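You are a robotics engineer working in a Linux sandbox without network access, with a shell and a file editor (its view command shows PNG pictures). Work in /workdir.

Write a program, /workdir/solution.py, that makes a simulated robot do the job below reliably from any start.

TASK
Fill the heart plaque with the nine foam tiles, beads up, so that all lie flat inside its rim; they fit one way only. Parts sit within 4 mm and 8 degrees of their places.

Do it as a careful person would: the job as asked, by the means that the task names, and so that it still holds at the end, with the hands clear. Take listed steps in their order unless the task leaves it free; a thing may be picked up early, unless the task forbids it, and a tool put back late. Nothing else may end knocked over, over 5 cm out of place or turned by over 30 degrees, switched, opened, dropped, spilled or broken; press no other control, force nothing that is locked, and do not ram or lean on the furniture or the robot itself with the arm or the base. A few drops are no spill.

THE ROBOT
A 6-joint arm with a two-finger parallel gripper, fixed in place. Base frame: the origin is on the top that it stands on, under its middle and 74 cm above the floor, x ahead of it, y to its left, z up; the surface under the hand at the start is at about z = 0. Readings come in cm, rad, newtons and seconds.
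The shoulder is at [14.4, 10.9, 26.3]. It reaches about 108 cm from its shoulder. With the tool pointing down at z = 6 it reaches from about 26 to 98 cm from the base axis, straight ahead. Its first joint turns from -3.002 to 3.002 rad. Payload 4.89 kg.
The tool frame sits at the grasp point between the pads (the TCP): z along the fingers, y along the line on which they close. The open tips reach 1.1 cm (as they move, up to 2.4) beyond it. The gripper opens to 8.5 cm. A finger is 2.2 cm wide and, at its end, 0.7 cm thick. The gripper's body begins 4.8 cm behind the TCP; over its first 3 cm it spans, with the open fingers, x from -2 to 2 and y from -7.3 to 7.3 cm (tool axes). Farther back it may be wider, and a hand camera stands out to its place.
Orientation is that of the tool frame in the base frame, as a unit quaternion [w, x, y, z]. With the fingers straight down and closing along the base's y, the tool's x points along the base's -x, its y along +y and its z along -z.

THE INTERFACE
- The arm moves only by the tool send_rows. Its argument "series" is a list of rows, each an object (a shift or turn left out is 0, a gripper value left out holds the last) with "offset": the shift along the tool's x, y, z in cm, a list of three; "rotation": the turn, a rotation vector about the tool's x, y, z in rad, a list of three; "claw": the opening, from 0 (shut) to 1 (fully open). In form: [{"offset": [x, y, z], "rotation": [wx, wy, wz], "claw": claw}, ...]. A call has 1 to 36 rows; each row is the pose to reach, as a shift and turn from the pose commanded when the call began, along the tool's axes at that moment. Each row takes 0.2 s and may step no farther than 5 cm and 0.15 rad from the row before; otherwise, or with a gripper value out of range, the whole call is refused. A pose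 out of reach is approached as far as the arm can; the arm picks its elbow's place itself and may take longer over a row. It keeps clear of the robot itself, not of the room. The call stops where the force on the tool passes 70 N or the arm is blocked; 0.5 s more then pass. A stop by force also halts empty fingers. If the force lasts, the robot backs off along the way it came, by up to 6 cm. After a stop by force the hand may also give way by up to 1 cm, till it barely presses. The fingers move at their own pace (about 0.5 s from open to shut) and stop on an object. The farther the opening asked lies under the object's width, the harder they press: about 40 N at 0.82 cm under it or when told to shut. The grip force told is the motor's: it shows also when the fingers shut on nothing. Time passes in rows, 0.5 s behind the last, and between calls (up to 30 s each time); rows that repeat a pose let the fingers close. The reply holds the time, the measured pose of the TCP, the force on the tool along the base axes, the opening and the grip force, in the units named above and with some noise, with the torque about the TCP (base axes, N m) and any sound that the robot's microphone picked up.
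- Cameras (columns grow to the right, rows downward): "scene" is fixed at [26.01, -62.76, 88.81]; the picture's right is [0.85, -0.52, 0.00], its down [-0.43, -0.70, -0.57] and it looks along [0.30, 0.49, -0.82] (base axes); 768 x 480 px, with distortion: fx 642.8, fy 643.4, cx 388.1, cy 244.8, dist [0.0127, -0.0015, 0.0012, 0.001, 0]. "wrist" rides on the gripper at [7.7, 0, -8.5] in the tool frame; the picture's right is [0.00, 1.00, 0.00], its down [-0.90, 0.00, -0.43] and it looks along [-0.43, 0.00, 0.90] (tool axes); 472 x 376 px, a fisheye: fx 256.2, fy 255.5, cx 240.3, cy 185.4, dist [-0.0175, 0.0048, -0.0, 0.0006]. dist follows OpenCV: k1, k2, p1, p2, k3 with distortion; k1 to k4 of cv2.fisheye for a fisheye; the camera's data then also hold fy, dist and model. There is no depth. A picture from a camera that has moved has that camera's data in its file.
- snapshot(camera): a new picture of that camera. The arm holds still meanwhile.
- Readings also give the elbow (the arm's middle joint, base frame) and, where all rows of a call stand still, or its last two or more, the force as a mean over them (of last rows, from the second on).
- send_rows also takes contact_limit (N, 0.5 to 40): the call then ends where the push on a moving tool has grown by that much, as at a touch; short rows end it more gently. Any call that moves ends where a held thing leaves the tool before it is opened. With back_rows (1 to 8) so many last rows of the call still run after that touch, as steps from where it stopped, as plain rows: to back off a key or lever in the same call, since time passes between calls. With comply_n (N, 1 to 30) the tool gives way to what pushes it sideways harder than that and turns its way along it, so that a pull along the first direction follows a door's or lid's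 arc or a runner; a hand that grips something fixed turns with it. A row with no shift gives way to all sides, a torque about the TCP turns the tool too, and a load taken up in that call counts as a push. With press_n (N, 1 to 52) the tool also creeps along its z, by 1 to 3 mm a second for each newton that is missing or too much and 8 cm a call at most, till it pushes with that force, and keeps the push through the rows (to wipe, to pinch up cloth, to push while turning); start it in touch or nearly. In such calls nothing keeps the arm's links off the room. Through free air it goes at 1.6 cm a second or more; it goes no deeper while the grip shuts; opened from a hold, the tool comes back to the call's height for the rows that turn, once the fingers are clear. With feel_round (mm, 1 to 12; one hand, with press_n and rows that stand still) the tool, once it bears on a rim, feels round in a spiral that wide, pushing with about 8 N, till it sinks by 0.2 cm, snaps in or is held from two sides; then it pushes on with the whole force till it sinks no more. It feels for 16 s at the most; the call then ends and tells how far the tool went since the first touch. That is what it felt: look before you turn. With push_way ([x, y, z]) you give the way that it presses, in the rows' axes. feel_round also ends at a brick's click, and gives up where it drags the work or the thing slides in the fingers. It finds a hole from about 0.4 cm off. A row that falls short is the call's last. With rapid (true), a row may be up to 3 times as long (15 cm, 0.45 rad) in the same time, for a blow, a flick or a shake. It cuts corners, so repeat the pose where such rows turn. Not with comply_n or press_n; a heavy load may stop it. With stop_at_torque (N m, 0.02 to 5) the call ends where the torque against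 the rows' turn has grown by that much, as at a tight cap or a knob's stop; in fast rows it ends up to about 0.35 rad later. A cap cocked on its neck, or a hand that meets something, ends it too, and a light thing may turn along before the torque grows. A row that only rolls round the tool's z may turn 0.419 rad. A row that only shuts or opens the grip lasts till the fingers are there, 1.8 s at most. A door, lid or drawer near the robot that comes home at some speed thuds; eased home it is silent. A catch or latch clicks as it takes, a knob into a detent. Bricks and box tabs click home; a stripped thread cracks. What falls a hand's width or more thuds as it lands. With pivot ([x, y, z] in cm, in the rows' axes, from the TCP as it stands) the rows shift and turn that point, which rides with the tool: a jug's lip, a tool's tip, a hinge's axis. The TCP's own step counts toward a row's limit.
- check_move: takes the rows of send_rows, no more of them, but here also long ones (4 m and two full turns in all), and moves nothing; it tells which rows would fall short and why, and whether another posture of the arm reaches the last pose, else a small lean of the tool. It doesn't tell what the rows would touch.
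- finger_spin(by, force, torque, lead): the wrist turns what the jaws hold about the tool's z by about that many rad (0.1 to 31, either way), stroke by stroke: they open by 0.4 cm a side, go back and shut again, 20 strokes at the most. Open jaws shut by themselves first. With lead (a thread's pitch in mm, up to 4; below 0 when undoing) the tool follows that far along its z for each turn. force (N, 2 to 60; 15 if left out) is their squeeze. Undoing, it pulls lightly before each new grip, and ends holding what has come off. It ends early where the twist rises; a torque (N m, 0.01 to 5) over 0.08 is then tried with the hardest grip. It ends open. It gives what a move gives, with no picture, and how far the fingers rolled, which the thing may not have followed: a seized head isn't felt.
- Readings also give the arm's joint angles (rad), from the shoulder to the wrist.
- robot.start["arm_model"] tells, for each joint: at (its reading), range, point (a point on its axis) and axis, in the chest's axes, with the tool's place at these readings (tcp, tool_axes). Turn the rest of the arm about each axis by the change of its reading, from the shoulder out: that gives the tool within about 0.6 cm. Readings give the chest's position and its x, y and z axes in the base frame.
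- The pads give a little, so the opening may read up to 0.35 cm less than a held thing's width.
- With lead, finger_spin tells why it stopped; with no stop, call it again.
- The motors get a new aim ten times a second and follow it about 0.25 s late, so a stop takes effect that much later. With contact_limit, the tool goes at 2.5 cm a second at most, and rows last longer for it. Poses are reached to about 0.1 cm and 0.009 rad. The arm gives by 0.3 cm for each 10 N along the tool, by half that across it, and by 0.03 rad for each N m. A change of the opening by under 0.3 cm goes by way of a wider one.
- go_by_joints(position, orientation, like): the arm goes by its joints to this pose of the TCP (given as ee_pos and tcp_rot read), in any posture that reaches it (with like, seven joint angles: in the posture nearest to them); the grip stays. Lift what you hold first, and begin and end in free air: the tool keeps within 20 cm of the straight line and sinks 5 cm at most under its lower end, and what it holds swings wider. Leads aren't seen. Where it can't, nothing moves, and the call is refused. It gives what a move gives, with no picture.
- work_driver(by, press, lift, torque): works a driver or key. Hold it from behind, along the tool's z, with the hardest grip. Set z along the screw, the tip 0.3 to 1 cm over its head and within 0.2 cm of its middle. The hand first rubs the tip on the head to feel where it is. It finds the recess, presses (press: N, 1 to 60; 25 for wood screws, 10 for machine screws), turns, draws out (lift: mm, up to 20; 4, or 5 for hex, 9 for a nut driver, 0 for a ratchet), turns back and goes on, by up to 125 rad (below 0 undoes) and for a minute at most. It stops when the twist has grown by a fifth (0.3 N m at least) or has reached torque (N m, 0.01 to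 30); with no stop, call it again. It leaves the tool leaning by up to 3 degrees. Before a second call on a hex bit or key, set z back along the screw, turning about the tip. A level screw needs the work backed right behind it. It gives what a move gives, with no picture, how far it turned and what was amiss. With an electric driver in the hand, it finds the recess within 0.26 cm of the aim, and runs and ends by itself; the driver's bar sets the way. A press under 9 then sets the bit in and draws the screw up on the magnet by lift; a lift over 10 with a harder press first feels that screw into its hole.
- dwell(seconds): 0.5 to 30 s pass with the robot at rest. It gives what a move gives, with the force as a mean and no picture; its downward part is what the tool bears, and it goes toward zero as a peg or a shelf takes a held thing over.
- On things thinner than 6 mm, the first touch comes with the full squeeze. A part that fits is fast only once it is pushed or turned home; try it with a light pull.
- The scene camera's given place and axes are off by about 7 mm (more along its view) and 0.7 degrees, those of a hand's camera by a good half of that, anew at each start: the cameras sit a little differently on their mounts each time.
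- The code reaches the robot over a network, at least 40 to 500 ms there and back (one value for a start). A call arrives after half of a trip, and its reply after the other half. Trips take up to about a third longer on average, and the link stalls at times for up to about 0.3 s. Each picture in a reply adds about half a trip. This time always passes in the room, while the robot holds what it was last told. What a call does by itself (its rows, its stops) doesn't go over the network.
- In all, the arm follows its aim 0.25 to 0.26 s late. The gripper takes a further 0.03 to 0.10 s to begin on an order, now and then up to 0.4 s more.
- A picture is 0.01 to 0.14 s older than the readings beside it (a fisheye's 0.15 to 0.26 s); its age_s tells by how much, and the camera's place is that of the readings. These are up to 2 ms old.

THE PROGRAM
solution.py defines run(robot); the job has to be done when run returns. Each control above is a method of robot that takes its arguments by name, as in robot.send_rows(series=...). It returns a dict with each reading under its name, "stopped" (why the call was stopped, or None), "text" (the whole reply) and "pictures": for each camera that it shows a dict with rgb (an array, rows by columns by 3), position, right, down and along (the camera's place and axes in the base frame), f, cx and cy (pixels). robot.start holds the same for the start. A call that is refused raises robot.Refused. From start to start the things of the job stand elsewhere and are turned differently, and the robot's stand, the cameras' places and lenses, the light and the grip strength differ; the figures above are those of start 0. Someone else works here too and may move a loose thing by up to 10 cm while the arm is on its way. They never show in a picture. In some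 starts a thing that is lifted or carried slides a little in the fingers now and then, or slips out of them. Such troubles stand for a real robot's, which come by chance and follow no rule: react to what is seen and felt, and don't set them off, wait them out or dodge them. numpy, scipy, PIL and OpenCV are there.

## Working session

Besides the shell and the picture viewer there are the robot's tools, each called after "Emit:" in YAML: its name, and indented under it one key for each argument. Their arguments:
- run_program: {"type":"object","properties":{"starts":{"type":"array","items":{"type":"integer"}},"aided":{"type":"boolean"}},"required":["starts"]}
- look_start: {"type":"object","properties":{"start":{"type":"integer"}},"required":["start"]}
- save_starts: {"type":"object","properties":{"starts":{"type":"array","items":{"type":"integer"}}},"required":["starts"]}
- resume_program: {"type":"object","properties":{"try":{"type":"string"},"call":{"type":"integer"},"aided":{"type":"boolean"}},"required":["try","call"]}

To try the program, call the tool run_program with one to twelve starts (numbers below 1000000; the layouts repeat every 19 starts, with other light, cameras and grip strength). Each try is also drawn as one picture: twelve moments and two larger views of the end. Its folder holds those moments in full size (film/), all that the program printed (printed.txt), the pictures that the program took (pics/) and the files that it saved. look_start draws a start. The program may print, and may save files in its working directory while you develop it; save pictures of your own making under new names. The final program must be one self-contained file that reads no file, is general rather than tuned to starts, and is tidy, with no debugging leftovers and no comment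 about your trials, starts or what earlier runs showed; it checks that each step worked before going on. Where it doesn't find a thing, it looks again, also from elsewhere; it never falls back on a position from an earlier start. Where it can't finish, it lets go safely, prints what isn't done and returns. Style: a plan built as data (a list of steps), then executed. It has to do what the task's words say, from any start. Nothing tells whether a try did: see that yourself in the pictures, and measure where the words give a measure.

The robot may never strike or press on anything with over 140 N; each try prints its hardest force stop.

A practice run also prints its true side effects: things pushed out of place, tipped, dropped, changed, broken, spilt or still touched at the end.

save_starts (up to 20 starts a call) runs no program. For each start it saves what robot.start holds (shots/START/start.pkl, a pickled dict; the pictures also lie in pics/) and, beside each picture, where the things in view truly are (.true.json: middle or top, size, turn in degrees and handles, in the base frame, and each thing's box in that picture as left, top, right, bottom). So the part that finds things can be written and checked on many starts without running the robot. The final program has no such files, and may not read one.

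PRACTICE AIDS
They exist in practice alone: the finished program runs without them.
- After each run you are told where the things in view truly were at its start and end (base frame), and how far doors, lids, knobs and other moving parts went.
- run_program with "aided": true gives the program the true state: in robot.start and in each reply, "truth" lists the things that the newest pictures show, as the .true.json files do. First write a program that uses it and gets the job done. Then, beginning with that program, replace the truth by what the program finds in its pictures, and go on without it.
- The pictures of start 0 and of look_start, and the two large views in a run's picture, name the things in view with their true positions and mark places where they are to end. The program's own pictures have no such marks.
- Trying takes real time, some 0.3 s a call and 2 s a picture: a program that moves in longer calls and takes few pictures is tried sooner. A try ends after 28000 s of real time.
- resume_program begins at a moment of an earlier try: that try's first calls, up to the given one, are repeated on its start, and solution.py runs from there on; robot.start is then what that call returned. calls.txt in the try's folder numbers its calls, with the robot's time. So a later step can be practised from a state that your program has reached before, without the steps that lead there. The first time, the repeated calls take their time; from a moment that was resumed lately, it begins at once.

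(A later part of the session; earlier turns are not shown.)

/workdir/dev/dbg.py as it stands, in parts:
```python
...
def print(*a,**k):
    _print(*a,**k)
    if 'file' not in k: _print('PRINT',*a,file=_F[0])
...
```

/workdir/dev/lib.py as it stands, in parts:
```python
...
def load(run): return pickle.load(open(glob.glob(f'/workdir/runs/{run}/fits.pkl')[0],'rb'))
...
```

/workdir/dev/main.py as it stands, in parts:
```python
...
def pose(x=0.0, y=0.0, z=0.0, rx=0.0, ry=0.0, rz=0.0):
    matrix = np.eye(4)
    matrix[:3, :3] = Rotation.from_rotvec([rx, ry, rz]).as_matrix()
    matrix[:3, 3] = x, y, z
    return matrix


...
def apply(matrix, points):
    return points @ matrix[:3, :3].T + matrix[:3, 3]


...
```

```bash
cd /workdir && cat dev/dbg.py dev/mk.sh dev/lib.py dev/e6.py; ls runs
```

```text
# ---- debugging appendix
import pickle as _pk, traceback as _tb
np.set_printoptions(precision=3,suppress=True,linewidth=200)
_L=[]; _F=[None]; _N=[0]; _T={}; _J=[None]; _D=[0]
_SZ={(4.5,5.9):'red',(5.1,6.1):'yellow',(4.4,5.9):'blue',(4.7,7.4):'green',(5.6,5.6):'orange',(4.9,5.1):'purple',(5.8,5.7):'pink',(5.1,5.4):'teal',(5.1,5.8):'white'}
def _p(*a): print(*a,file=_F[0],flush=True)
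def _truth(r):
    T=r.get('truth') or []
    if isinstance(T,dict): T=T['things']
    _T.clear()
    for t in T: _T[_SZ.get(tuple(t['size'][:2]),t['name'])]=t
class _R:
    def __init__(s,r): s.r=r; s.start=r.start; s.Refused=r.Refused
    def send_rows(s,**k):
        r=s.r.send_rows(**k); _N[0]+=1; l=k['series'][-1]
        _p(f"  #{_N[0]} t{r['clock']} n{len(k['series'])}",k.get('contact_limit',''),np.array(l.get('offset',[])),l.get('claw',''),'->',r['ee_pos'],'F',r['contact_force'],'w',r['width'],r['gripper_force'],(r['stopped'] or '')[:70],[x for x in r['text'].split('\n') if 'sound' in x or 'heard' in x] or '')
        return r
    def check_move(s,**k):
        r=s.r.check_move(**k); _N[0]+=1
        if 'every row is in reach' not in r['text']: _p('  check',r['text'][:200])
        return r
    def snapshot(s,**k):
        r=s.r.snapshot(**k); _N[0]+=1; _truth(r); _p(f'  #{_N[0]} snap',k['camera']); return r
_vi=View.__init__
def _init(s,picture,hand=None,width=0.0):
    _vi(s,picture,hand,width); s.png=cv2.imencode('.png',picture['rgb'])[1]; s.n=_N[0]; s.truth=dict(_T)
View.__init__=_init
def _vd(v): return {k:x for k,x in v.__dict__.items() if k not in('rgb','splines')}
def _vs(tile,Q):
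    o=f"in plaque {between(_J[0].plaque@tile.home,Q)}" if np.linalg.norm(between(_J[0].plaque@tile.home,Q)[:2])<3 else f"at {Q[:3,3]} tilt {np.degrees(np.arccos(min(Q[2,2],1))):.1f}"
    t=_T.get(tile.name)
    if t:
        cen=apply(Q,np.r_[(tile.corners.max(0)+tile.corners.min(0))/2,1.02])
        o+=f" | ERR {cen-t['centre']} yaw {np.degrees(wrap(np.arctan2(Q[1,0],Q[0,0])-np.radians(t['yaw']))):.1f} truetilt {t['tilt']}"
    return o
def _wrapfit(name):
    f=globals()[name]
    def g(views,tile,*a,**k):
        _D[0]+=1
        try: r=f(views,tile,*a,**k)
        finally: _D[0]-=1
        if not _D[0]:
            _p(name,tile.name,f'{r[0]:.2f}',_vs(tile,r[1])); _L.append((name,_tb.extract_stack()[-2].name,[_vd(v) for v in views],tile.name,a,k,r,_J[0].plaque.copy(),dict(_J[0].laid)))
        return r
    globals()[name]=g
for _n in ('fit_tile','triangulate_tile','fit_held','fit_lying'):
    if _n in globals(): _wrapfit(_n)
def _wrapf(name,show):
    f=globals()[name]
    def g(*a,**k):
        r=f(*a,**k); _p(name,show(r,*a)); return r
    globals()[name]=g
_wrapf('fit_rim',lambda r,v,m,p,*a:(between(m,r[0]) if len(v)>2 else '',between(p,r[1]),r[2]))
_wrapf('spot_plaque',lambda r,*a:(round(r[0],2),between(pose(),r[1])))
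_wrapf('spot_tile',lambda r,v,t,*a:(_L.append(('spot_tile','',[_vd(v)],t.name,a,{},r,None,None)),t.name,[(round(float(s),2),p[:2,3].round(1).tolist()) for s,p in r])[1:])
_wrapf('roomiest_entry',lambda r,t,*a:between(t.home,r))
_ji=Job.__init__
def _jinit(s,r): _ji(s,r); _J[0]=s
Job.__init__=_jinit
_ih=Job.in_hand
def _inh(s,t,h,*a,**k):
    r=_ih(s,t,h,*a,**k); _p('HELD',r[:3,3],'change',r[:3,3]-h[:3,3],h[:3,:3]@between(h,r)[3:]); return r
Job.in_hand=_inh
_print=print
def print(*a,**k):
    _print(*a,**k)
    if 'file' not in k: _print('PRINT',*a,file=_F[0])
_run=run
def run(robot):
    _F[0]=open('debug.txt','w'); _truth(robot.start)
    try: _run(_R(robot))
    except Exception: print(_tb.format_exc())
    finally:
        _pk.dump(_L,open('fits.pkl','wb')); _F[0].close()
cd /workdir; cat dev/main.py dev/dbg.py > solution.py; python3 -c "import solution"
import pickle,glob,sys,time
import main
from main import *
np.set_printoptions(precision=3,suppress=True,linewidth=190)
def mk(d):
    v=View.__new__(View); v.__dict__.update(d); v.rgb=cv2.imdecode(d['png'],1).astype(np.float32); return v
def load(run): return pickle.load(open(glob.glob(f'/workdir/runs/{run}/fits.pkl')[0],'rb'))
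def crop(v,c,h=70,k=2.7,gain=True):
    o=c-h
    im=cv2.warpAffine(v.rgb,np.array([[k,0,-k*o[0]],[0,k,-k*o[1]]],float),(int(2*h*k),)*2,flags=cv2.INTER_CUBIC).clip(0,255)
    if gain: im=255*(im/255)**0.75
    return im.astype(np.uint8)[...,::-1].copy(),lambda p:tuple(np.int32((p-o)*k*16))
def draw(v,tile,P,hemmed=(),txt='',**kw):
    im,f=crop(v,v.project(P[:3,3]),**kw)
    pts,px,n,_=find_edges(v,tile,P,2,hemmed)[:4]
    for p in v.project(apply(P,pts))[::2]: cv2.circle(im,f(p),12,(255,255,255),-1,cv2.LINE_AA,4)
    for p in px[1::2]: cv2.circle(im,f(p),12,(0,255,0),-1,cv2.LINE_AA,4)
    cv2.putText(im,f'{v.n} {txt}',(4,16),0,0.55,(0,0,255),1,cv2.LINE_AA)
    return im
def sheet(ims,n=5,f='/workdir/tmp/a.png'):
    ims=ims+[ims[0]*0]*(-len(ims)%n); cv2.imwrite(f,np.vstack([np.hstack(ims[i:i+n]) for i in range(0,len(ims),n)]))
def err(v,tile,Q):
    t=v.truth.get(tile.name)
    if not t: return np.full(5,np.nan)
    cen=apply(Q,np.r_[(tile.corners.max(0)+tile.corners.min(0))/2,1.02])
    return np.r_[v.hand[:3,:3].T@(cen-t['centre']),np.degrees(wrap(np.arctan2(Q[1,0],Q[0,0])-np.radians(t['yaw']))),np.degrees(np.arccos(min(Q[2,2],1)))-t['tilt']]
from lib import *
for t in TILES.values():
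    o=[]
    for turn in np.arange(0,6.28,np.pi/12):
        into=grip_pose(turn,0)[:2,:2]; (x,y),(nx,ny)=(t.marks@into).T,(t.normals[t.mark_edge]@into).T
        shown=(x>0.9)|(np.abs(y)>1.9+(PAD-x)/3)|((np.abs(y)<0.4)&(x<-1.9))
        S=np.c_[nx,ny,(x*ny-y*nx)/3,((7.7-x)*nx-y*ny)/11][shown]
        C=np.linalg.inv(S.T@S+np.diag([0.01,30,0.01,0.01]))
        o.append((blindness(t,turn),np.sqrt(np.trace(C))))
    print(t.name); print(np.array(o).T.round(2))
002_start3
003_start9
004_start28
005_start28
006_start18
007_start1
007_start10
007_start15
007_start16
007_start2
007_start6
007_start8
008_start19
009_start1
009_start13
009_start15
009_start16
009_start2
009_start3
009_start5
009_start8
```

```bash
cd /workdir && ls shots shots/7 shots/7/pics; cat shots/7/pics/*scene.true.json | head -c 3000
```

```text
shots:
0
1
10
11
12
13
14
15
16
17
18
19
2
3
4
5
6
7
8
9

shots/7:
pics
start.pkl

shots/7/pics:
000_scene.json
000_scene.png
000_scene.true.json
000_wrist.json
000_wrist.png
000_wrist.true.json
{"time_s": 0.0, "things": [{"name": "foam tile", "centre": [74.0, 12.7, 1.8], "size": [4.5, 5.9, 2.0], "yaw": 109.0, "tilt": 0, "foot_top_z": [0.8, 2.9], "box": [508, 282, 540, 314]}, {"name": "foam tile", "centre": [34.7, 26.1, 1.8], "size": [5.1, 6.1, 2.0], "yaw": -137.0, "tilt": 0, "foot_top_z": [0.8, 2.9], "box": [247, 327, 283, 363]}, {"name": "foam tile", "centre": [85.4, 32.7, 1.8], "size": [4.4, 5.9, 2.0], "yaw": -13.0, "tilt": 0, "foot_top_z": [0.8, 2.9], "box": [493, 181, 515, 210]}, {"name": "foam tile", "centre": [56.6, 47.9, 1.0], "size": [4.7, 7.4, 2.0], "yaw": 142.0, "tilt": 0, "foot_top_z": [0.0, 2.1], "box": [315, 191, 341, 222]}, {"name": "foam tile", "centre": [69.2, 52.6, 1.0], "size": [5.6, 5.6, 2.0], "yaw": 111.0, "tilt": 0, "foot_top_z": [0.0, 2.1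], "box": [357, 156, 381, 178]}, {"name": "foam tile", "centre": [38.9, 11.7, 1.8], "size": [4.9, 5.1, 2.0], "yaw": 168.0, "tilt": 0, "foot_top_z": [0.8, 2.9], "box": [320, 389, 354, 421]}, {"name": "foam tile", "centre": [28.7, 15.7, 1.8], "size": [5.8, 5.7, 2.0], "yaw": -90.0, "tilt": 0, "foot_top_z": [0.8, 2.9], "box": [238, 397, 275, 431]}, {"name": "foam tile", "centre": [49.2, 11.4, 1.8], "size": [5.1, 5.4, 2.0], "yaw": 88.0, "tilt": 0, "foot_top_z": [0.8, 2.9], "box": [380, 360, 409, 390]}, {"name": "foam tile", "centre": [62.5, 10.4, 1.8], "size": [5.1, 5.8, 2.0], "yaw": -146.0, "tilt": 0, "foot_top_z": [0.8, 2.9], "box": [458, 321, 491, 355]}, {"name": "heart plaque", "centre": [50.5, 25.3, 1.6], "size": [18.8, 17.7, 1.5], "yaw": 0.0, "tilt": 0, "foot_top_z": [0.8, 2.3], "box": [292, 250, 402, 345]}, {"name": "heart mosaic board", "centre": [50.5, 25.5, 0.8], "size": [80.0, 32.0, 1.6], "yaw": 0.0, "tilt": 0, "foot_top_z": [0.0, 1.6], "box": [81, 160, 611, 492]}]}
```

View /workdir/shots/7/pics/000_scene.png

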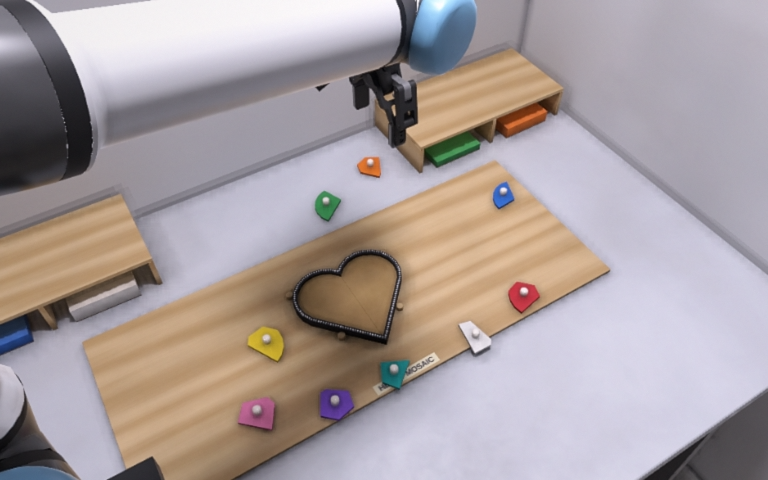

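```bash
cd /workdir/dev && cat > c1.py <<'E'
from lib import *
import json
s=pickle.load(open('../shots/0/start.pkl','rb')); print(s['arm_model'])
for n in range(19):
    T=json.load(open(f'../shots/{n}/pics/000_scene.true.json'))['things']
    p=[t for t in T if t['name']=='heart mosaic board'][0]
    P=pose(*p['centre'][:2],0,rz=np.radians(p['yaw'])); I=np.linalg.inv(P)
    out=[]
    for t in T:
        if t['name']!='foam tile': continue
        c=np.array(t['centre']); r=np.hypot(*c[:2]); j=np.arctan2(c[1],c[0])-np.arcsin(17/r)
        u=np.array([np.cos(j),np.sin(j),0]); v=np.array([-np.sin(j),np.cos(j),0])
        cap=c-0*u-20*v
        out.append((*apply(I,c)[:2].round(),*apply(I,cap)[:2].round(),round(r)))
    out=np.array(out)
    print(n,'yaw',p['yaw'],'base in plaque',I[:2,3].round(),'n',len(out),'max y tile',out[out[:,1].argmax()],'max y cap',out[out[:,3].argmax()],'r',out[:,4].min(),out[:,4].max(), 'x',out[:,0].min(),out[:,0].max())
E
python3 c1.py
```

```text
{'at': [-0.65467, -0.13474, 0.0, 2.04832, 1.91393, 1.57115, -0.65485], 'range': [[-2.96706, 2.96706], [-1.65806, 1.95477], [0.0, 0.0], [0.03491, 2.86234], [-1.15192, 4.76475], [-2.96706, 2.96706], [-3.05433, 3.05433]], 'point': [[6.0, 0.0, 0.0], [14.4, 10.95, 0.0], [14.4, 10.95, 0.0], [1.9, 4.03, 42.12], [31.18, -18.45, 28.94], [38.92, -8.38, 28.94], [46.85, -14.47, 18.95]], 'axis': [[0.0, 0.0, 1.0], [0.609, 0.7932, 0.0], [0.0, 0.0, 0.0], [0.609, 0.7932, 0.0], [-0.609, -0.7932, 0.0], [-0.7932, 0.609, -0.0003], [0.0001, -0.0005, -1.0]], 'slides': [False, False, False, False, False, False, False], 'tcp': [46.85, -14.48, 4.74], 'tool_axes': [[-1.0, -0.0001, -0.0001], [-0.0001, 1.0, -0.0005], [0.0001, -0.0005, -1.0]]}
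0 yaw -45.0 base in plaque [-50. -25.] n 9 max y tile [-19.  17.  -8.   1.  53.] max y cap [-19.  17.  -8.   1.  53.] r 44.0 90.0 x -19.0 36.0
1 yaw 45.0 base in plaque [-45. -30.] n 9 max y tile [14. 22. 24.  5. 79.] max y cap [14. 22. 24.  5. 79.] r 41.0 87.0 x -22.0 35.0
2 yaw -45.0 base in plaque [-50. -25.] n 9 max y tile [-9. 24.  3.  7. 64.] max y cap [-9. 24.  3.  7. 64.] r 34.0 88.0 x -28.0 35.0
3 yaw 45.0 base in plaque [-41. -30.] n 9 max y tile [14. 18. 24.  1. 73.] max y cap [14. 18. 24.  1. 73.] r 30.0 80.0 x -24.0 26.0Traceback (most recent call last):
  File "/workdir/dev/c1.py", line 6, in <module>
    p=[t for t in T if t['name']=='heart mosaic board'][0]
      ~~~~~~~~~~~~~~~~~~~~~~~~~~~~~~~~~~~~~~~~~~~~~~~~~^^^
IndexError: list index out of range
```

```bash
cd /workdir; ls runs/009_start16 runs/009_start16/film; sed -n 1,140p runs/009_start16/debug.txt | cut -c1-200
```

```text
runs/009_start16:
calls.txt
debug.txt
film
film.png
fits.pkl
pics
printed.txt
solution.py

runs/009_start16/film:
00_0s.png
01_26s.png
02_49s.png
03_79s.png
04_105s.png
05_137s.png
06_174s.png
07_219s.png
08_274s.png
09_360s.png
10_445s.png
11_536s.png
  #1 t1.6 n3  [] 0.28 -> [8.88, 60.98, 33.42] F [0.5, -0.2, 0.0] w 2.38 0.2  
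spot_plaque (np.float64(0.79), array([14.41, 55.5 ,  1.7 ,  0.  ,  0.  ,  0.8 ]))
  #3 t5.9 n13  [-7.055 -1.782  7.42 ]  -> [15.97, 59.2, 25.97] F [-0.4, 0.0, -0.3] w 2.38 0.1  
  #4 snap wrist
spot_plaque (np.float64(0.59), array([14.591, 57.624,  1.7  ,  0.   ,  0.   ,  0.787]))
  #5 t10.5 n14  [ 1.971  0.626 18.873]  -> [14.59, 57.56, 7.13] F [0.6, 1.3, 0.5] w 2.38 0.0  
  #6 t12.5 n7 4 [0.05  0.043 2.43 ]  -> [14.66, 57.69, 4.75] F [0.0, 0.6, 0.2] w 2.38 0.0  
  #7 t14.9 n27 4 [ 0.005 -0.097  2.65 ]  -> [14.5, 57.67, 4.09] F [-0.1, 0.8, -0.4] w 2.38 0.1 stopped in row 8: the force on the tool changed by as much as was aske 
  #9 t17.1 n7  [-3.122  3.019 -4.402]  -> [18.96, 57.43, 8.49] F [-0.4, -0.2, 0.1] w 2.38 0.2  
  #10 snap wrist
  #12 t21.3 n15  [-0.275 -1.902 -0.009]  -> [17.74, 55.93, 8.43] F [-0.3, 0.3, -0.4] w 2.38 0.1  
  #13 snap wrist
  #15 t25.7 n16  [4.372 6.426 0.839]  -> [10.71, 59.58, 8.51] F [0.7, -0.5, 0.4] w 2.38 0.1  
  #16 snap wrist
  #18 t29.8 n15  [-0.346 -1.944  0.015]  -> [12.52, 60.41, 8.55] F [0.3, 0.8, -0.2] w 2.38 0.1  
  #19 snap wrist
spot_plaque (np.float64(0.55), array([14.698, 56.882,  1.69 ,  0.   ,  0.   ,  0.807]))
fit_rim (array([ 0.093, -0.439, -0.868, -0.003, -0.001,  0.002]), array([-0.115,  0.695,  0.   , -0.   , -0.   , -0.02 ]), np.float64(109.125))
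spot_tile ('green', [(0.76, [-4.9, 48.0]), (0.42, [24.9, 96.4]), (0.41, [18.9, 95.2]), (0.4, [23.4, 98.8])])
spot_tile ('green', [(0.82, [-5.1, 49.6]), (0.02, [31.5, 62.5]), (0.0, [2.2, 57.1]), (0.0, [19.3, 73.1])])
  #21 t37.1 n21  [-20.238   3.701  -6.087]  -> [-8.24, 55.69, 10.48] F [-0.1, -0.9, -0.2] w 2.38 0.2  
  #22 snap wrist
spot_tile ('green', [(0.84, [-5.2, 49.7])])
  #24 t39.4 n5  [-0.093 -6.799 -0.02 ]  -> [-1.35, 55.51, 10.57] F [0.3, -0.4, 0.2] w 2.38 0.0  
  #25 snap wrist
  #27 t41.5 n5  [5.013 3.601 0.084]  -> [-5.35, 50.64, 10.38] F [0.1, 0.6, -0.4] w 2.38 0.1  
  #28 snap wrist
triangulate_tile green 0.97 at [-5.217 49.627  0.814] tilt 0.7 | ERR [0.027 0.003 0.037] yaw 0.5 truetilt 0
fit_tile green 0.97 at [-5.215 49.635  0.79 ] tilt 0.0 | ERR [0.02  0.003 0.01 ] yaw 0.4 truetilt 0
  #30 t43.7 n4  [ 1.038 -0.178  3.508]  -> [-5.23, 49.58, 6.9] F [0.3, 0.1, 0.1] w 2.38 0.0  
  #31 t44.9 n3  [-0.055 -0.032  1.04 ]  -> [-5.28, 49.66, 5.83] F [0.3, 0.1, -0.5] w 2.38 0.0  
  #32 snap wrist
fit_tile green 0.99 at [-5.231 49.642  0.791] tilt 0.4 | ERR [0.009 0.015 0.013] yaw 0.7 truetilt 0
  #33 t47.7 n9 5 [ 0.039 -0.046  1.82 ]  -> [-5.16, 49.63, 3.98] F [0.0, 0.1, 0.8] w 2.38 0.3  
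  #34 t49.1 n3  [] 0.0 -> [-5.16, 49.63, 3.99] F [0.7, 1.0, -0.1] w 1.21 41.7  
roomiest_entry [-0.41 -0.14  0.    0.    0.    0.  ]
  #35 t50.6 n4  [-0.018  0.014 -3.87 ]  -> [-5.21, 49.68, 7.91] F [0.2, 0.4, 1.6] w 1.21 41.5  
  #36 t53.9 n13  [ -8.633 -23.902  -0.03 ]  -> [15.8, 64.07, 7.94] F [0.2, -0.2, 0.7] w 1.21 41.9  
  #37 snap wrist
fit_rim ('', array([ 0.024, -0.018,  0.   , -0.   ,  0.   ,  0.   ]), np.float64(91.0))
fit_tile green 0.89 in plaque [-0.312 -0.033  3.128 -0.004 -0.004  0.006] | ERR [0.026 0.036 0.037] yaw 0.5 truetilt 1
fit_tile green 0.89 in plaque [-0.272 -0.026  3.077 -0.007 -0.006  0.004] | ERR [ 0.045  0.07  -0.015] yaw 0.3 truetilt 1
HELD [-0.039 -0.015  3.122] change [-0.036 -0.015  0.002] [ 0.001 -0.    -0.006]
  #38 t56.5 n8 5 [ 0.126 -0.093  1.627]  -> [15.86, 63.84, 6.27] F [0.3, 1.0, 0.2] w 1.21 41.8  
  #39 snap wrist
fit_rim ('', array([-0.015,  0.014, -0.   , -0.   , -0.   ,  0.   ]), np.float64(85.0))
fit_tile green 0.90 in plaque [-0.431 -0.218  1.461  0.002  0.003 -0.001] | ERR [-0.039  0.023 -0.028] yaw 0.1 truetilt 0
fit_tile green 0.97 in plaque [-0.579 -0.231  1.665  0.002  0.036 -0.001] | ERR [-0.111 -0.067  0.179] yaw 0.0 truetilt 0
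HELD [-0.044  0.003  3.119] change [-0.005  0.017 -0.003] [-0.001  0.002  0.003]
  #40 t58.2 n3 4 [-0.031  0.078  0.262]  -> [15.79, 63.88, 5.99] F [0.0, 0.2, 0.9] w 1.21 42.0  
  #41 t59.3 n2 4 [-0.032 -0.002  0.181]  -> [15.82, 63.88, 5.9] F [-0.1, -0.7, 0.0] w 1.21 41.5  
  #42 t60.5 n3 4 [-0.015  0.024  0.241]  -> [15.82, 63.98, 5.64] F [-0.1, 0.0, 0.5] w 1.21 41.7  
  #43 t61.6 n2  [ 0.048 -0.018 -0.013]  -> [15.83, 63.98, 5.64] F [0.3, -0.3, 0.1] w 1.21 41.6  
  #44 t62.7 n2  [ 0.052 -0.012 -0.013]  -> [15.79, 63.89, 5.62] F [0.1, 0.0, -0.1] w 1.21 41.8  
  #45 t65.5 n15 4 [-0.007 -0.012  1.411]  -> [15.83, 63.85, 4.87] F [-0.5, 0.0, 0.8] w 1.21 42.1 stopped in row 11: the force on the tool changed by as much as was ask 
  #46 t67.4 n6 5 [-0.56   0.121 -0.073]  -> [15.94, 64.36, 4.88] F [1.1, -0.2, 0.4] w 1.21 42.2  
  #47 t68.5 n2 5 [-0.063 -0.043 -0.07 ]  -> [15.98, 64.46, 4.97] F [-0.5, -1.1, -0.4] w 1.21 41.4  
  #48 t70.0 n26 3 [ 0.014 -0.004  2.57 ]  -> [16.07, 64.39, 4.86] F [0.0, -0.5, 0.6] w 1.21 42.3 stopped in row 4: the force on the tool changed by as much as was aske 
  #49 t71.5 n3  [] 0.28 -> [16.06, 64.39, 4.86] F [-0.5, -0.2, 0.3] w 2.37 0.1  
  #50 t72.7 n3  [ 0.001  0.005 -2.   ]  -> [16.05, 64.52, 6.91] F [-0.3, -0.5, -0.2] w 2.37 0.1  
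  #52 t74.8 n6  [-5.904  3.551 -3.585]  -> [15.78, 71.14, 10.4] F [0.8, -0.2, -0.1] w 2.37 0.1  
  #53 snap wrist
spot_tile ('green', [(0.85, [16.2, 64.5])])
  #55 t77.1 n5  [-0.411 -7.193 -0.12 ]  -> [22.25, 68.0, 10.47] F [-1.0, -0.4, -0.3] w 2.37 0.0  
  #56 snap wrist
  #58 t79.2 n5  [ 5.1    3.486 -0.067]  -> [16.77, 65.36, 10.54] F [0.0, 0.6, 1.6] w 2.37 0.0  
  #59 snap wrist
fit_rim (array([-0., -0.,  0., -0., -0.,  0.]), array([ 0.041,  0.011,  0.   ,  0.   , -0.   ,  0.   ]), np.float64(86.16666666666667))
triangulate_tile green 0.98 in plaque [ 0.066 -0.033  0.027 -0.006 -0.004 -0.   ] | ERR [-0.013  0.044  0.036] yaw 0.1 truetilt 0
fit_tile green 0.98 in plaque [ 0.071 -0.031  0.     0.     0.     0.001] | ERR [-0.004  0.047  0.01 ] yaw 0.2 truetilt 0
spot_tile ('yellow', [(0.77, [-11.0, 41.8]), (0.05, [26.0, 103.3]), (0.03, [17.3, 94.8]), (0.03, [15.5, 96.8])])
spot_tile ('yellow', [(0.0, [36.7, 43.5]), (0.0, [4.8, 69.5]), (0.0, [-3.6, 50.1]), (0.0, [5.1, 57.1])])
  #61 t84.7 n14  [31.433 18.59   0.112]  -> [-15.18, 47.53, 10.72] F [0.4, 0.9, -1.2] w 2.37 0.0  
  #62 snap wrist
spot_tile ('yellow', [(0.84, [-11.7, 43.5])])
  #64 t87.0 n5  [-1.687 -6.501  0.184]  -> [-8.84, 49.66, 10.53] F [-0.6, 0.5, -0.1] w 2.37 0.0  
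  #65 snap wrist
  #67 t89.1 n5  [ 4.902  3.48  -0.008]  -> [-11.81, 44.57, 10.54] F [0.0, -0.7, 1.0] w 2.37 0.0  
  #68 snap wrist
triangulate_tile yellow 0.95 at [-11.731  43.42    0.745] tilt 1.3 | ERR [-0.004 -0.011 -0.035] yaw -0.2 truetilt 0
fit_tile yellow 0.93 at [-11.731  43.409   0.79 ] tilt 0.0 | ERR [-0.006  0.001  0.01 ] yaw -0.2 truetilt 0
  #70 t92.8 n12  [1.132 0.05  3.69 ]  -> [-11.79, 43.35, 6.79] F [0.3, -0.3, -0.6] w 2.37 0.0  
  #71 t94.0 n3  [-0.067  0.047  0.93 ]  -> [-11.68, 43.54, 5.88] F [-1.5, 0.8, 0.4] w 2.37 0.1  
  #72 t95.1 n2  [ 0.048 -0.086  0.014]  -> [-11.68, 43.44, 5.78] F [-0.7, 0.1, 0.9] w 2.37 0.1  
  #73 snap wrist
fit_tile yellow 0.00 at [-11.731  43.409   0.79 ] tilt 0.0 | ERR [-1.506  8.701  0.01 ] yaw -2.2 truetilt 0
PRINT yellow: the tile is no longer where it was seen
  #74 t96.7 n3  [] 0.28 -> [-11.67, 43.43, 5.77] F [0.9, 0.5, 0.3] w 2.37 0.1  
  #75 t97.9 n3  [ 0.003  0.012 -2.   ]  -> [-11.56, 43.36, 7.79] F [0.0, 0.7, -0.1] w 2.37 0.1  
  #77 t100.0 n6  [-5.875  3.632 -2.697]  -> [-6.21, 47.62, 10.46] F [-0.2, 0.0, -0.1] w 2.37 0.0  
  #78 snap wrist
spot_tile ('yellow', [(0.82, [-10.2, 34.7])])
  #80 t102.5 n6  [-0.39  -8.846  0.03 ]  -> [-4.76, 38.97, 10.45] F [-0.8, 0.6, -0.1] w 2.37 0.0  
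  #81 snap wrist
spot_tile ('yellow', [(0.83, [-10.1, 34.7])])
  #83 t104.8 n5  [-0.172 -7.106 -0.091]  -> [-3.84, 32.0, 10.58] F [0.5, 0.0, -0.1] w 2.37 0.0  
  #84 snap wrist
  #86 t107.0 n6  [4.922 3.382 0.084]  -> [-9.04, 34.82, 10.55] F [0.7, 0.4, 0.0] w 2.37 0.0  
  #87 snap wrist
triangulate_tile yellow 0.92 at [-10.168  34.727   0.794] tilt 1.4 | ERR [0.082 0.005 0.018] yaw 0.1 truetilt 0
fit_tile yellow 0.92 at [-10.167  34.731   0.79 ] tilt 0.0 | ERR [0.059 0.017 0.01 ] yaw 0.1 truetilt 0
  #89 t108.7 n2  [1.122 0.047 3.692]  -> [-10.12, 34.73, 6.77] F [0.3, -0.3, -1.1] w 2.37 0.0  
  #90 t109.9 n3  [0.051 0.008 0.91 ]  -> [-10.22, 34.73, 5.77] F [0.1, 0.1, 0.0] w 2.37 0.1  
  #91 snap wrist
fit_tile yellow 0.99 at [-10.175  34.751   0.803] tilt 1.1 | ERR [0.041 0.056 0.021] yaw -0.4 truetilt 0
  #92 t112.7 n9 5 [-0.057 -0.005  1.76 ]  -> [-10.1, 34.72, 4.05] F [-0.9, -0.7, -0.2] w 2.37 0.0  
  #93 t114.2 n3  [] 0.0 -> [-10.1, 34.72, 4.06] F [0.2, 0.1, 0.7] w 1.2 41.8  
roomiest_entry [-0.2  -0.49  0.    0.    0.    0.  ]
  #94 t115.8 n4  [ 0.008 -0.007 -3.87 ]  -> [-10.11, 34.69, 8.11] F [0.2, -0.5, 0.9] w 1.2 42.4  
  #95 t122.5 n30  [-27.367  22.673   0.029]  -> [12.94, 61.87, 7.9] F [0.3, -0.8, -0.7] w 1.2 41.4  
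  #96 snap wrist
fit_rim ('', array([ 0.008,  0.   ,  0.   , -0.   , -0.   , -0.   ]), np.float64(79.0))
fit_tile yellow 0.52 in plaque [ 0.053 -0.838  3.018  0.004 -0.001 -0.04 ] | ERR [0.111 0.011 0.527] yaw -2.2 truetilt 0
fit_tile yellow 0.98 in plaque [-0.055 -0.811  2.523  0.006 -0.005  0.003] | ERR [ 0.015 -0.042  0.033] yaw 0.3 truetilt 0
HELD [0.101 0.012 3.687] change [0.044 0.012 0.497] [ 0.003  0.002 -0.003]
  #97 t124.7 n6 5 [-0.33  -0.149  1.024]  -> [12.52, 62.05, 7.0] F [-0.2, -0.1, 0.4] w 1.2 41.8  
  #98 snap wrist
fit_rim ('', array([-0.019, -0.011,  0.   , -0.   , -0.   ,  0.   ]), np.float64(78.0))
fit_tile yellow 0.96 in plaque [-0.205 -0.39   1.625 -0.    -0.005 -0.002] | ERR [0.001 0.031 0.036] yaw 0.0 truetilt 0
fit_tile yellow 0.96 in plaque [-0.178 -0.414  1.681 -0.002 -0.003 -0.001] | ERR [0.037 0.036 0.092] yaw 0.1 truetilt 0
HELD [0.096 0.008 3.685] change [-0.005 -0.005 -0.002] [-0.    -0.    -0.002]
  #99 t126.5 n4 4 [0.085 0.056 0.425]  -> [12.61, 62.04, 6.55] F [-1.0, 0.3, 0.0] w 1.2 41.6  
  #100 t127.6 n2 4 [-0.003  0.044  0.175]  -> [12.64, 62.06, 6.34] F [-0.4, 0.8, -0.1] w 1.2 42.2  
  #101 t128.7 n2 4 [-0.034  0.065  0.115]  -> [12.54, 61.99, 6.27] F [-0.2, 0.2, 0.0] w 1.2 42.7  
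  #102 t129.7 n2  [ 0.046 -0.003  0.032]  -> [12.62, 62.0, 6.21] F [0.5, 0.6, 0.0] w 1.2 42.1  
  #103 t132.2 n15 4 [-0.008 -0.004  1.435]  -> [12.54, 61.92, 5.46] F [1.1, -0.5, -0.1] w 1.2 41.7 stopped in row 9: the force on the tool changed by as much as was aske 
  #104 t134.5 n8 5 [-0.083 -0.718 -0.082]  -> [12.49, 62.66, 5.55] F [1.0, -0.3, -0.1] w 1.2 41.8  
  #105 t136.0 n32 3 [-0.013  0.006  3.15 ]  -> [12.46, 62.62, 5.46] F [-0.8, 0.3, 0.4] w 1.2 41.7 stopped in row 4: the force on the tool changed by as much as was aske 
  #106 t137.5 n3  [] 0.28 -> [12.46, 62.62, 5.46] F [-0.3, 0.1, 0.4] w 2.38 0.0  
  #107 t138.7 n3  [ 0.008 -0.004 -2.   ]  -> [12.46, 62.62, 7.33] F [-0.6, 0.7, -0.3] w 2.38 0.0  
  #109 t140.9 n6  [-5.962  3.445 -3.201]  -> [6.65, 58.95, 10.58] F [-1.0, -0.5, -0.1] w 2.38 0.0  
  #110 snap wrist
spot_tile ('yellow', [(0.83, [12.5, 62.7])])
  #112 t143.2 n5  [-0.133 -7.184  0.094]  -> [6.43, 66.29, 10.5] F [-0.2, 0.6, -0.2] w 2.38 0.0  
  #113 snap wrist
  #115 t145.5 n5  [ 5.067  3.624 -0.006]  -> [11.5, 62.69, 10.5] F [-0.7, 1.5, 0.5] w 2.38 0.0  
  #116 snap wrist
fit_rim (array([ 0., -0.,  0.,  0., -0.,  0.]), array([ 0.031,  0.018,  0.   , -0.   , -0.   , -0.   ]), np.float64(110.16666666666667))
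fit_tile green 0.97 in plaque [0.058 0.019 0.    0.    0.    0.005] | ERR [-0.037 -0.009  0.01 ] yaw 0.4 truetilt 0
triangulate_tile yellow 0.93 in plaque [ 0.114  0.061  0.067 -0.002  0.004  0.01 ] | ERR [0.021 0.019 0.077] yaw 0.7 truetilt 0
```

```bash
cd /workdir/dev && cat > c1.py <<'E'
from lib import *
import json
for n in range(19):
    T=json.load(open(f'../shots/{n}/pics/000_scene.true.json'))['things']
    p=[t for t in T if t['name']=='heart plaque'][0]
    P=pose(*p['centre'][:2],0,rz=np.radians(p['yaw'])); I=np.linalg.inv(P)
    out=[]
    for t in T:
        if t['name']!='foam tile': continue
        c=np.array(t['centre']); d=c-[6,0,0]; r=np.hypot(*d[:2]); j=np.arctan2(d[1],d[0])-np.arcsin(13.3/r)
        u=np.array([np.cos(j),np.sin(j),0]); v=np.array([-np.sin(j),np.cos(j),0])
        cap=c-10*u-18*v
        out.append((*apply(I,c)[:2].round(),*apply(I,cap)[:2].round(),round(r)))
    out=np.array(out)
    print(n,'yaw',p['yaw'],'base in plaque',I[:2,3].round(),'n',len(out),'max y tile',out[out[:,1].argmax()],'max y cap',out[out[:,3].argmax()],'r',out[:,4].min(),out[:,4].max(), 'x',out[:,0].min(),out[:,0].max())
E
python3 c1.py
```

```text
0 yaw -45.0 base in plaque [-50. -25.] n 9 max y tile [-19.  17. -16.  -3.  47.] max y cap [-19.  17. -16.  -3.  47.] r 39.0 85.0 x -19.0 36.0
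1 yaw 45.0 base in plaque [-46. -30.] n 9 max y tile [14. 23. 16.  2. 79.] max y cap [14. 23. 16.  2. 79.] r 39.0 85.0 x -22.0 34.0
2 yaw -45.0 base in plaque [-50. -25.] n 9 max y tile [-9. 24. -6.  3. 58.] max y cap [-9. 24. -6.  3. 58.] r 28.0 83.0 x -28.0 35.0
3 yaw 45.0 base in plaque [-40. -30.] n 9 max y tile [14. 19. 17. -2. 73.] max y cap [14. 19. 17. -2. 73.] r 29.0 79.0 x -24.0 27.0Traceback (most recent call last):
  File "/workdir/dev/c1.py", line 5, in <module>
    p=[t for t in T if t['name']=='heart plaque'][0]
      ~~~~~~~~~~~~~~~~~~~~~~~~~~~~~~~~~~~~~~~~~~~^^^
IndexError: list index out of range
```

View /workdir/runs/009_start16/film.png

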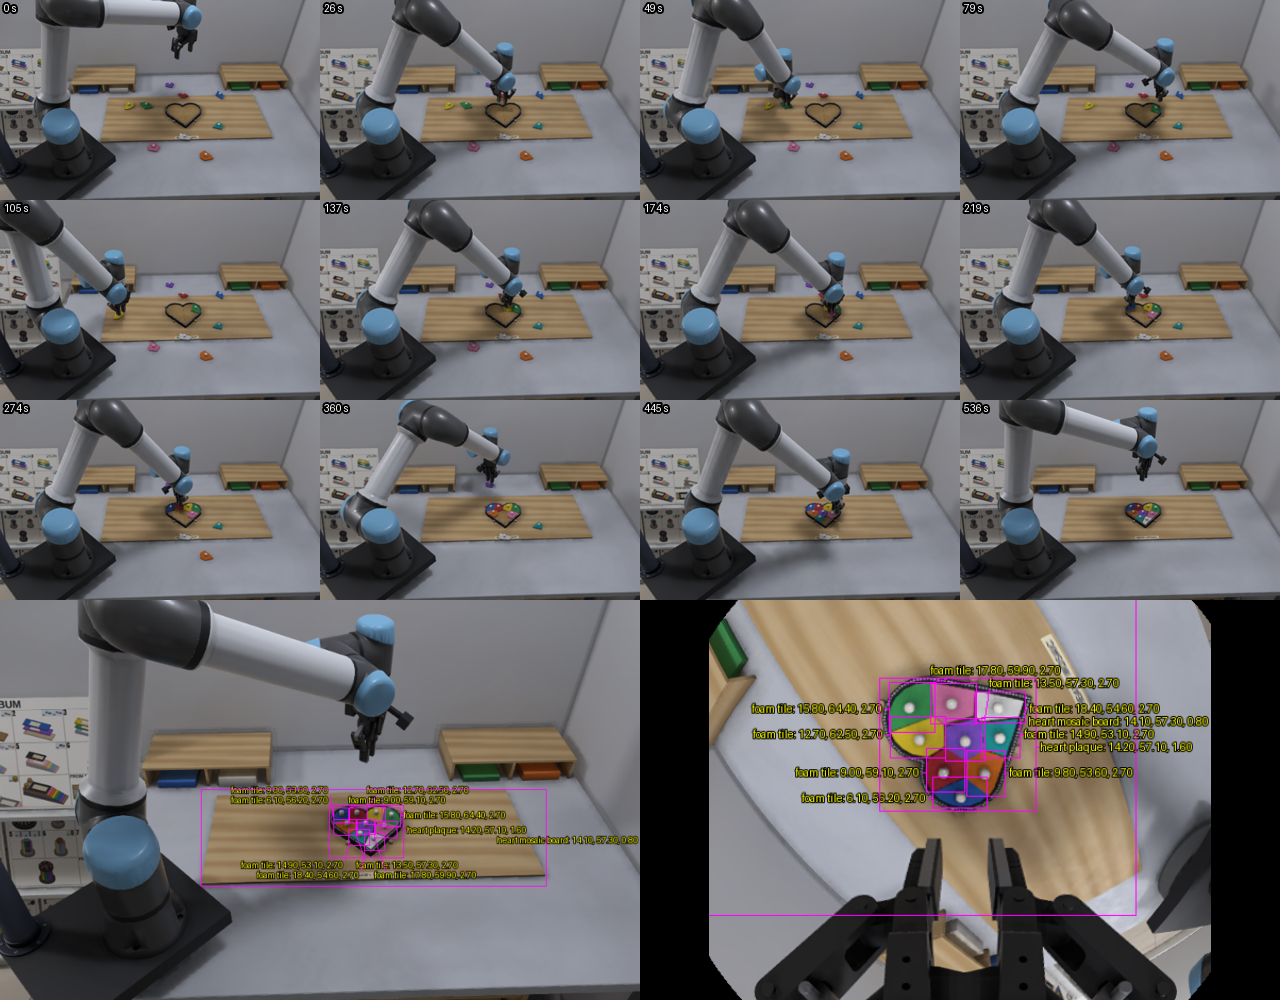

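```bash
cd /workdir/dev && sed -i "s|    T=json.load(open(f'../shots/{n}/pics/000_scene.true.json'))\['things'\]|    T=sum([json.load(open(f'../shots/{n}/pics/000_{c}.true.json'))['things'] for c in ('scene','wrist')],[])|; s|    p=\[t for t in T if t\['name'\]=='heart plaque'\]\[0\]|    p=[t for t in T if t['name'].startswith('heart')]\n    if not p: print(n,[t['name'] for t in T]); continue\n    p=p[0]|" c1.py && python3 c1.py
```

```text
0 yaw -45.0 base in plaque [-50. -25.] n 18 max y tile [-19.  17. -16.  -3.  47.] max y cap [-19.  17. -16.  -3.  47.] r 39.0 85.0 x -19.0 36.0
1 yaw 45.0 base in plaque [-46. -30.] n 18 max y tile [14. 23. 16.  2. 79.] max y cap [14. 23. 16.  2. 79.] r 39.0 85.0 x -22.0 34.0
2 yaw -45.0 base in plaque [-50. -25.] n 18 max y tile [-9. 24. -6.  3. 58.] max y cap [-9. 24. -6.  3. 58.] r 28.0 83.0 x -28.0 35.0
3 yaw 45.0 base in plaque [-40. -30.] n 18 max y tile [14. 19. 17. -2. 73.] max y cap [14. 19. 17. -2. 73.] r 29.0 79.0 x -24.0 27.0
4 ['foam tile', 'foam tile', 'foam tile', 'foam tile', 'foam tile', 'foam tile', 'foam tile', 'foam tile', 'foam tile', 'foam tile', 'foam tile', 'foam tile', 'foam tile', 'foam tile', 'foam tile', 'foam tile', 'foam tile', 'foam tile']
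5 yaw -45.0 base in plaque [-50. -25.] n 18 max y tile [-8. 24. -5.  3. 59.] max y cap [-8. 24. -5.  3. 59.] r 25.0 86.0 x -28.0 35.0
6 yaw -45.0 base in plaque [-46. -30.] n 18 max y tile [ 1. 20.  3. -1. 62.] max y cap [ 1. 20.  3. -1. 62.] r 29.0 84.0 x -35.0 37.0
7 yaw 0.0 base in plaque [-50. -25.] n 18 max y tile [19. 27. 19.  7. 82.] max y cap [19. 27. 19.  7. 82.] r 28.0 86.0 x -22.0 35.0
8 yaw 0.0 base in plaque [-36. -30.] n 18 max y tile [-22.  14. -10.  -3.  45.] max y cap [-22.  14. -10.  -3.  45.] r 32.0 73.0 x -33.0 33.0
9 yaw 0.0 base in plaque [-46. -30.] n 18 max y tile [-5. 23.  1.  3. 63.] max y cap [-5. 23.  1.  3. 63.] r 28.0 83.0 x -27.0 36.0
10 yaw 0.0 base in plaque [-50. -30.] n 18 max y tile [ 8. 15.  8. -6. 69.] max y cap [ 8. 15.  8. -6. 69.] r 33.0 88.0 x -27.0 34.0
11 yaw -45.0 base in plaque [-45. -30.] n 18 max y tile [ 0. 24.  3.  3. 65.] max y cap [ 0. 24.  3.  3. 65.] r 32.0 82.0 x -29.0 32.0
12 yaw 45.0 base in plaque [-46. -30.] n 18 max y tile [-4. 22.  2.  2. 68.] max y cap [-4. 22.  2.  2. 68.] r 33.0 88.0 x -32.0 37.0
13 yaw -45.0 base in plaque [-35. -30.] n 18 max y tile [ 9. 17. 11. -3. 59.] max y cap [ 9. 17. 11. -3. 59.] r 17.0 76.0 x -35.0 34.0
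14 yaw -45.0 base in plaque [-50. -25.] n 18 max y tile [-11.  20.  -8.  -0.  55.] max y cap [-11.  20.  -8.  -0.  55.] r 29.0 86.0 x -29.0 33.0
15 yaw 0.0 base in plaque [-46. -30.] n 18 max y tile [ 7. 14.  8. -6. 64.] max y cap [ 7. 14.  8. -6. 64.] r 29.0 82.0 x -28.0 35.0
16 yaw 45.0 base in plaque [-50. -30.] n 18 max y tile [-6. 27.  1.  8. 74.] max y cap [-6. 27.  1.  8. 74.] r 34.0 84.0 x -28.0 22.0
17 yaw 0.0 base in plaque [-46. -30.] n 18 max y tile [ 6. 18.  9. -3. 67.] max y cap [-4. 17. -0. -3. 59.] r 31.0 76.0 x -30.0 30.0
18 yaw 0.0 base in plaque [-50. -30.] n 18 max y tile [-10.  24.  -4.   5.  65.] max y cap [-10.  24.  -4.   5.  65.] r 31.0 83.0 x -31.0 30.0
```

```bash
cd /workdir/dev && cat e4.py && python3 e4.py '00[89]*' 2>&1 | cut -c1-220 | tail -40; cat e5.py
```

```text
from lib import *
import os
for run in sorted(glob.glob('/workdir/runs/'+sys.argv[1])):
    run=os.path.basename(run); L=load(run); rows={}
    for f,who,vs,name,a,k,r,pl,laid in L:
        if who=='in_hand': rows.setdefault(vs[0]['n'],[]).append((vs,name,a,r))
    print(run,len(rows),np.mean([x[0][3][0] for x in rows.values()]))
    for n,x in rows.items():
        v=mk(x[0][0][0]); t=TILES[x[0][1]]; e=err(v,t,x[0][2][0]); e1=err(v,t,x[0][3][1])
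        if np.any(np.abs(e)>[.13,.13,.16,1.5,2.5]) or np.any(np.abs(e1)>[.13,.13,.16,1.5,2.5]) or x[0][3][0]<0.7:
            print('  ',n,t.name,'prior',e.round(2),'firm',round(x[0][3][0],2),e1.round(2),'slid',round(x[-1][3][0],2),err(v,t,x[-1][3][1]).round(2))
008_start19 28 0.6594801395490361
   37 green prior [-0.05 -0.05  0.19 -0.14 -0.7 ] firm 0.83 [-0.08 -0.05  0.19 -0.19 -0.43] slid 0.86 [-0.11 -0.08  0.24  0.53  0.91]
   96 yellow prior [ 0.01 -0.04  0.15 -0.09 -0.92] firm 0.56 [-0.16  0.01  0.15  1.41 -0.64] slid 0.68 [-0.16  0.07  0.24 -0.32  3.43]
   98 yellow prior [-0.13  0.05  0.05  1.44 -0.66] firm 0.67 [ 0.06 -0.08  0.03  0.05 -0.86] slid 0.68 [ 0.7  -0.23 -0.74  2.33  5.37]
   141 pink prior [-0.04 -0.02  0.04  0.01 -0.89] firm 0.5 [-0.23  0.11  0.04 -0.37 -0.86] slid 0.67 [-0.26  0.17  0.15 -2.48  4.38]
   143 pink prior [-0.21  0.24  0.15 -2.11 -5.61] firm 0.54 [-0.22  0.26  0.16 -0.88 -5.57] slid 0.65 [-0.22  0.24  0.19 -0.92 -4.84]
   180 blue prior [-0.03  0.01  0.11 -0.2  -0.81] firm 0.69 [-0.09 -0.02  0.11  0.43 -0.73] slid 0.73 [-0.08  0.01  0.11 -0.77  1.37]
   223 red prior [-0.02 -0.02  0.02  0.05 -0.66] firm 0.72 [ 0.05  0.03  0.02  1.58 -0.83] slid 0.83 [ 0.17  0.09 -0.13 -0.3   2.7 ]
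   261 orange prior [-0.08 -0.05  0.07 -0.06 -0.37] firm 0.55 [-0.11 -0.04  0.07 -0.38 -0.18] slid 0.72 [-0.06 -0.07 -0.04  0.31  2.01]
   263 orange prior [-0.04 -0.03 -0.1   0.33 -1.54] firm 0.68 [ 0.17  0.07 -0.11 -0.41 -1.6 ] slid 0.73 [ 0.34  0.06 -0.43 -1.48  2.3 ]
   269 orange prior [ 0.16  0.1  -0.07 -0.07 -2.73] firm 0.7 [ 0.11  0.08 -0.08  0.83 -2.72] slid 0.73 [ 0.24  0.13 -0.31 -0.3   1.72]
   282 orange prior [ 0.11  0.07 -0.13  0.26 -3.72] firm 0.63 [ 0.13  0.07 -0.13  0.23 -3.73] slid 0.74 [ 0.25  0.1  -0.32 -0.76  2.32]
   312 orange prior [-0.08 -0.04  0.06  0.08 -0.89] firm 0.6 [ 0.11  0.05  0.05 -0.13 -0.81] slid 0.75 [ 0.32  0.08 -0.37 -1.52  2.53]
   319 orange prior [ 0.33  0.13 -0.45 -0.15 -6.87] firm 0.55 [ 0.18  0.15 -0.45  0.86 -6.84] slid 0.68 [ 0.16  0.11 -0.33  1.45 -1.59]
   328 orange prior [ 0.17  0.06 -0.24  1.08 -0.92] firm 0.74 [ 0.19  0.06 -0.24  1.4  -0.91] slid 0.74 [ 0.19  0.05 -0.24  1.45 -0.57]
   353 orange prior [-0.03 -0.03  0.06  0.08 -0.99] firm 0.5 [-0.11 -0.01  0.06 -0.72 -0.82] slid 0.66 [-0.06 -0.07 -0.03  0.76  1.82]
   355 orange prior [-0.02 -0.09 -0.07  0.93 -1.88] firm 0.72 [ 0.19  0.01 -0.08  0.13 -1.96] slid 0.74 [ 0.38 -0.01 -0.43 -0.62  1.38]
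   478 white prior [ 0.04 -0.03  0.04 -0.33 -0.74] firm 0.42 [-0.24 -0.11  0.04 -0.85 -0.76] slid 0.45 [-0.26 -0.07  0.07 -1.42  2.73]
   480 white prior [-0.26 -0.08  0.08 -0.44 -0.63] firm 0.52 [-0.22 -0.04  0.08 -0.63 -0.7 ] slid 0.85 [ 0.41  0.09 -0.31  0.79  9.6 ]
   486 white prior [ 0.43  0.09 -0.26 -0.57 -8.74] firm 0.57 [ 0.43  0.07 -0.26  2.31 -8.76] slid 0.67 [ 0.5   0.23 -0.54 -1.09  1.48]
   492 white prior [ 0.37  0.09 -0.34  2.57 -7.83] firm 0.61 [ 0.37  0.14 -0.34  2.67 -7.84] slid 0.7 [ 0.48  0.23 -0.7  -0.23  2.41]
009_start1 18 0.938711398239371
   58 green prior [ 0.03  0.04 -0.16  0.36 -0.82] firm 0.9 [ 0.    0.06 -0.16  0.26 -0.83] slid 0.93 [ 0.11  0.08 -0.35  0.17  0.21]
009_start13 21 0.9546996803718244
   158 pink prior [-0.13 -0.01 -0.01  1.66 -1.91] firm 0.96 [-0.13 -0.04 -0.01  1.19 -1.8 ] slid 0.97 [-0.09 -0.04 -0.09  1.23 -1.22]
009_start15 20 0.9281258413068947
   178 blue prior [ 0.19  0.03 -0.4   0.06 -0.75] firm 0.91 [ 0.23  0.04 -0.39 -0.16 -0.77] slid 0.96 [ 0.05  0.03 -0.08 -0.17 -0.19]
   186 blue prior [ 0.3   0.01 -0.41  0.59 -0.77] firm 0.84 [ 0.27  0.01 -0.41  0.68 -0.79] slid 0.9 [ 0.09  0.01 -0.02  0.65  0.06]
009_start16 18 0.901648008508276
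   96 yellow prior [-0.03  0.03 -0.53  0.12  0.27] firm 0.52 [ 0.11 -0.01 -0.53 -2.18  0.25] slid 0.98 [ 0.01  0.04 -0.03  0.29  0.43]
   217 red prior [ 0.01  0.   -0.09 -6.83 -0.67] firm 0.93 [ 0.01  0.04 -0.09 -0.59 -0.7 ] slid 0.93 [-0.03  0.03 -0.03 -0.46 -0.87]
009_start2 18 0.9323993270124205
009_start3 18 0.9399511918766135
009_start5 20 0.9255706774924164
   356 white prior [ 0.02  0.06 -0.12 -0.03 -6.41] firm 0.86 [ 0.08  0.01 -0.12  0.08 -6.42] slid 0.89 [ 0.01  0.02 -0.07  1.03 -1.36]
   358 white prior [ 0.15 -0.07 -0.1   0.18 -7.44] firm 0.86 [ 0.15 -0.07 -0.1  -0.05 -7.42] slid 0.83 [ 0.11 -0.07 -0.09  0.91 -1.03]
   365 white prior [ 0.12  0.02 -0.19 -0.64 -6.91] firm 0.87 [ 0.12  0.01 -0.19 -0.63 -6.89] slid 0.84 [ 0.09  0.01 -0.18  0.31 -0.49]
   372 white prior [ 0.14 -0.04 -0.13 -0.72 -6.58] firm 0.88 [ 0.14 -0.04 -0.13 -0.85 -6.57] slid 0.85 [ 0.1  -0.04 -0.11  0.04 -0.69]
009_start8 18 0.9226202541034154
   394 white prior [ 0.12  0.04 -0.19  0.29 -0.86] firm 0.9 [ 0.13  0.04 -0.18  0.17 -0.81] slid 0.87 [ 0.16  0.04 -0.15  1.18  6.47]
from lib import *
import os
R={n:[] for n in TILES}; F={n:[] for n in TILES}
for run in sorted(glob.glob('/workdir/runs/'+sys.argv[1])):
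    L=load(os.path.basename(run)); first={}
    for f,who,vs,name,a,k,r,pl,laid in L:
        for n,p in (laid or {}).items(): first.setdefault(n,p)
        if who=='inspect': F[name].append(between(pl@TILES[name].home,r[1]))
    for n,p in first.items(): R[n].append(between(TILES[n].snug,p)[[0,1,5]])
for n in R: print(n,np.mean(R[n],0),np.std(R[n],0),'final',np.mean(F[n],0),np.abs(F[n]).max(0),np.linalg.norm(np.array(F[n])[:,:2],axis=1).max().round(2))
```

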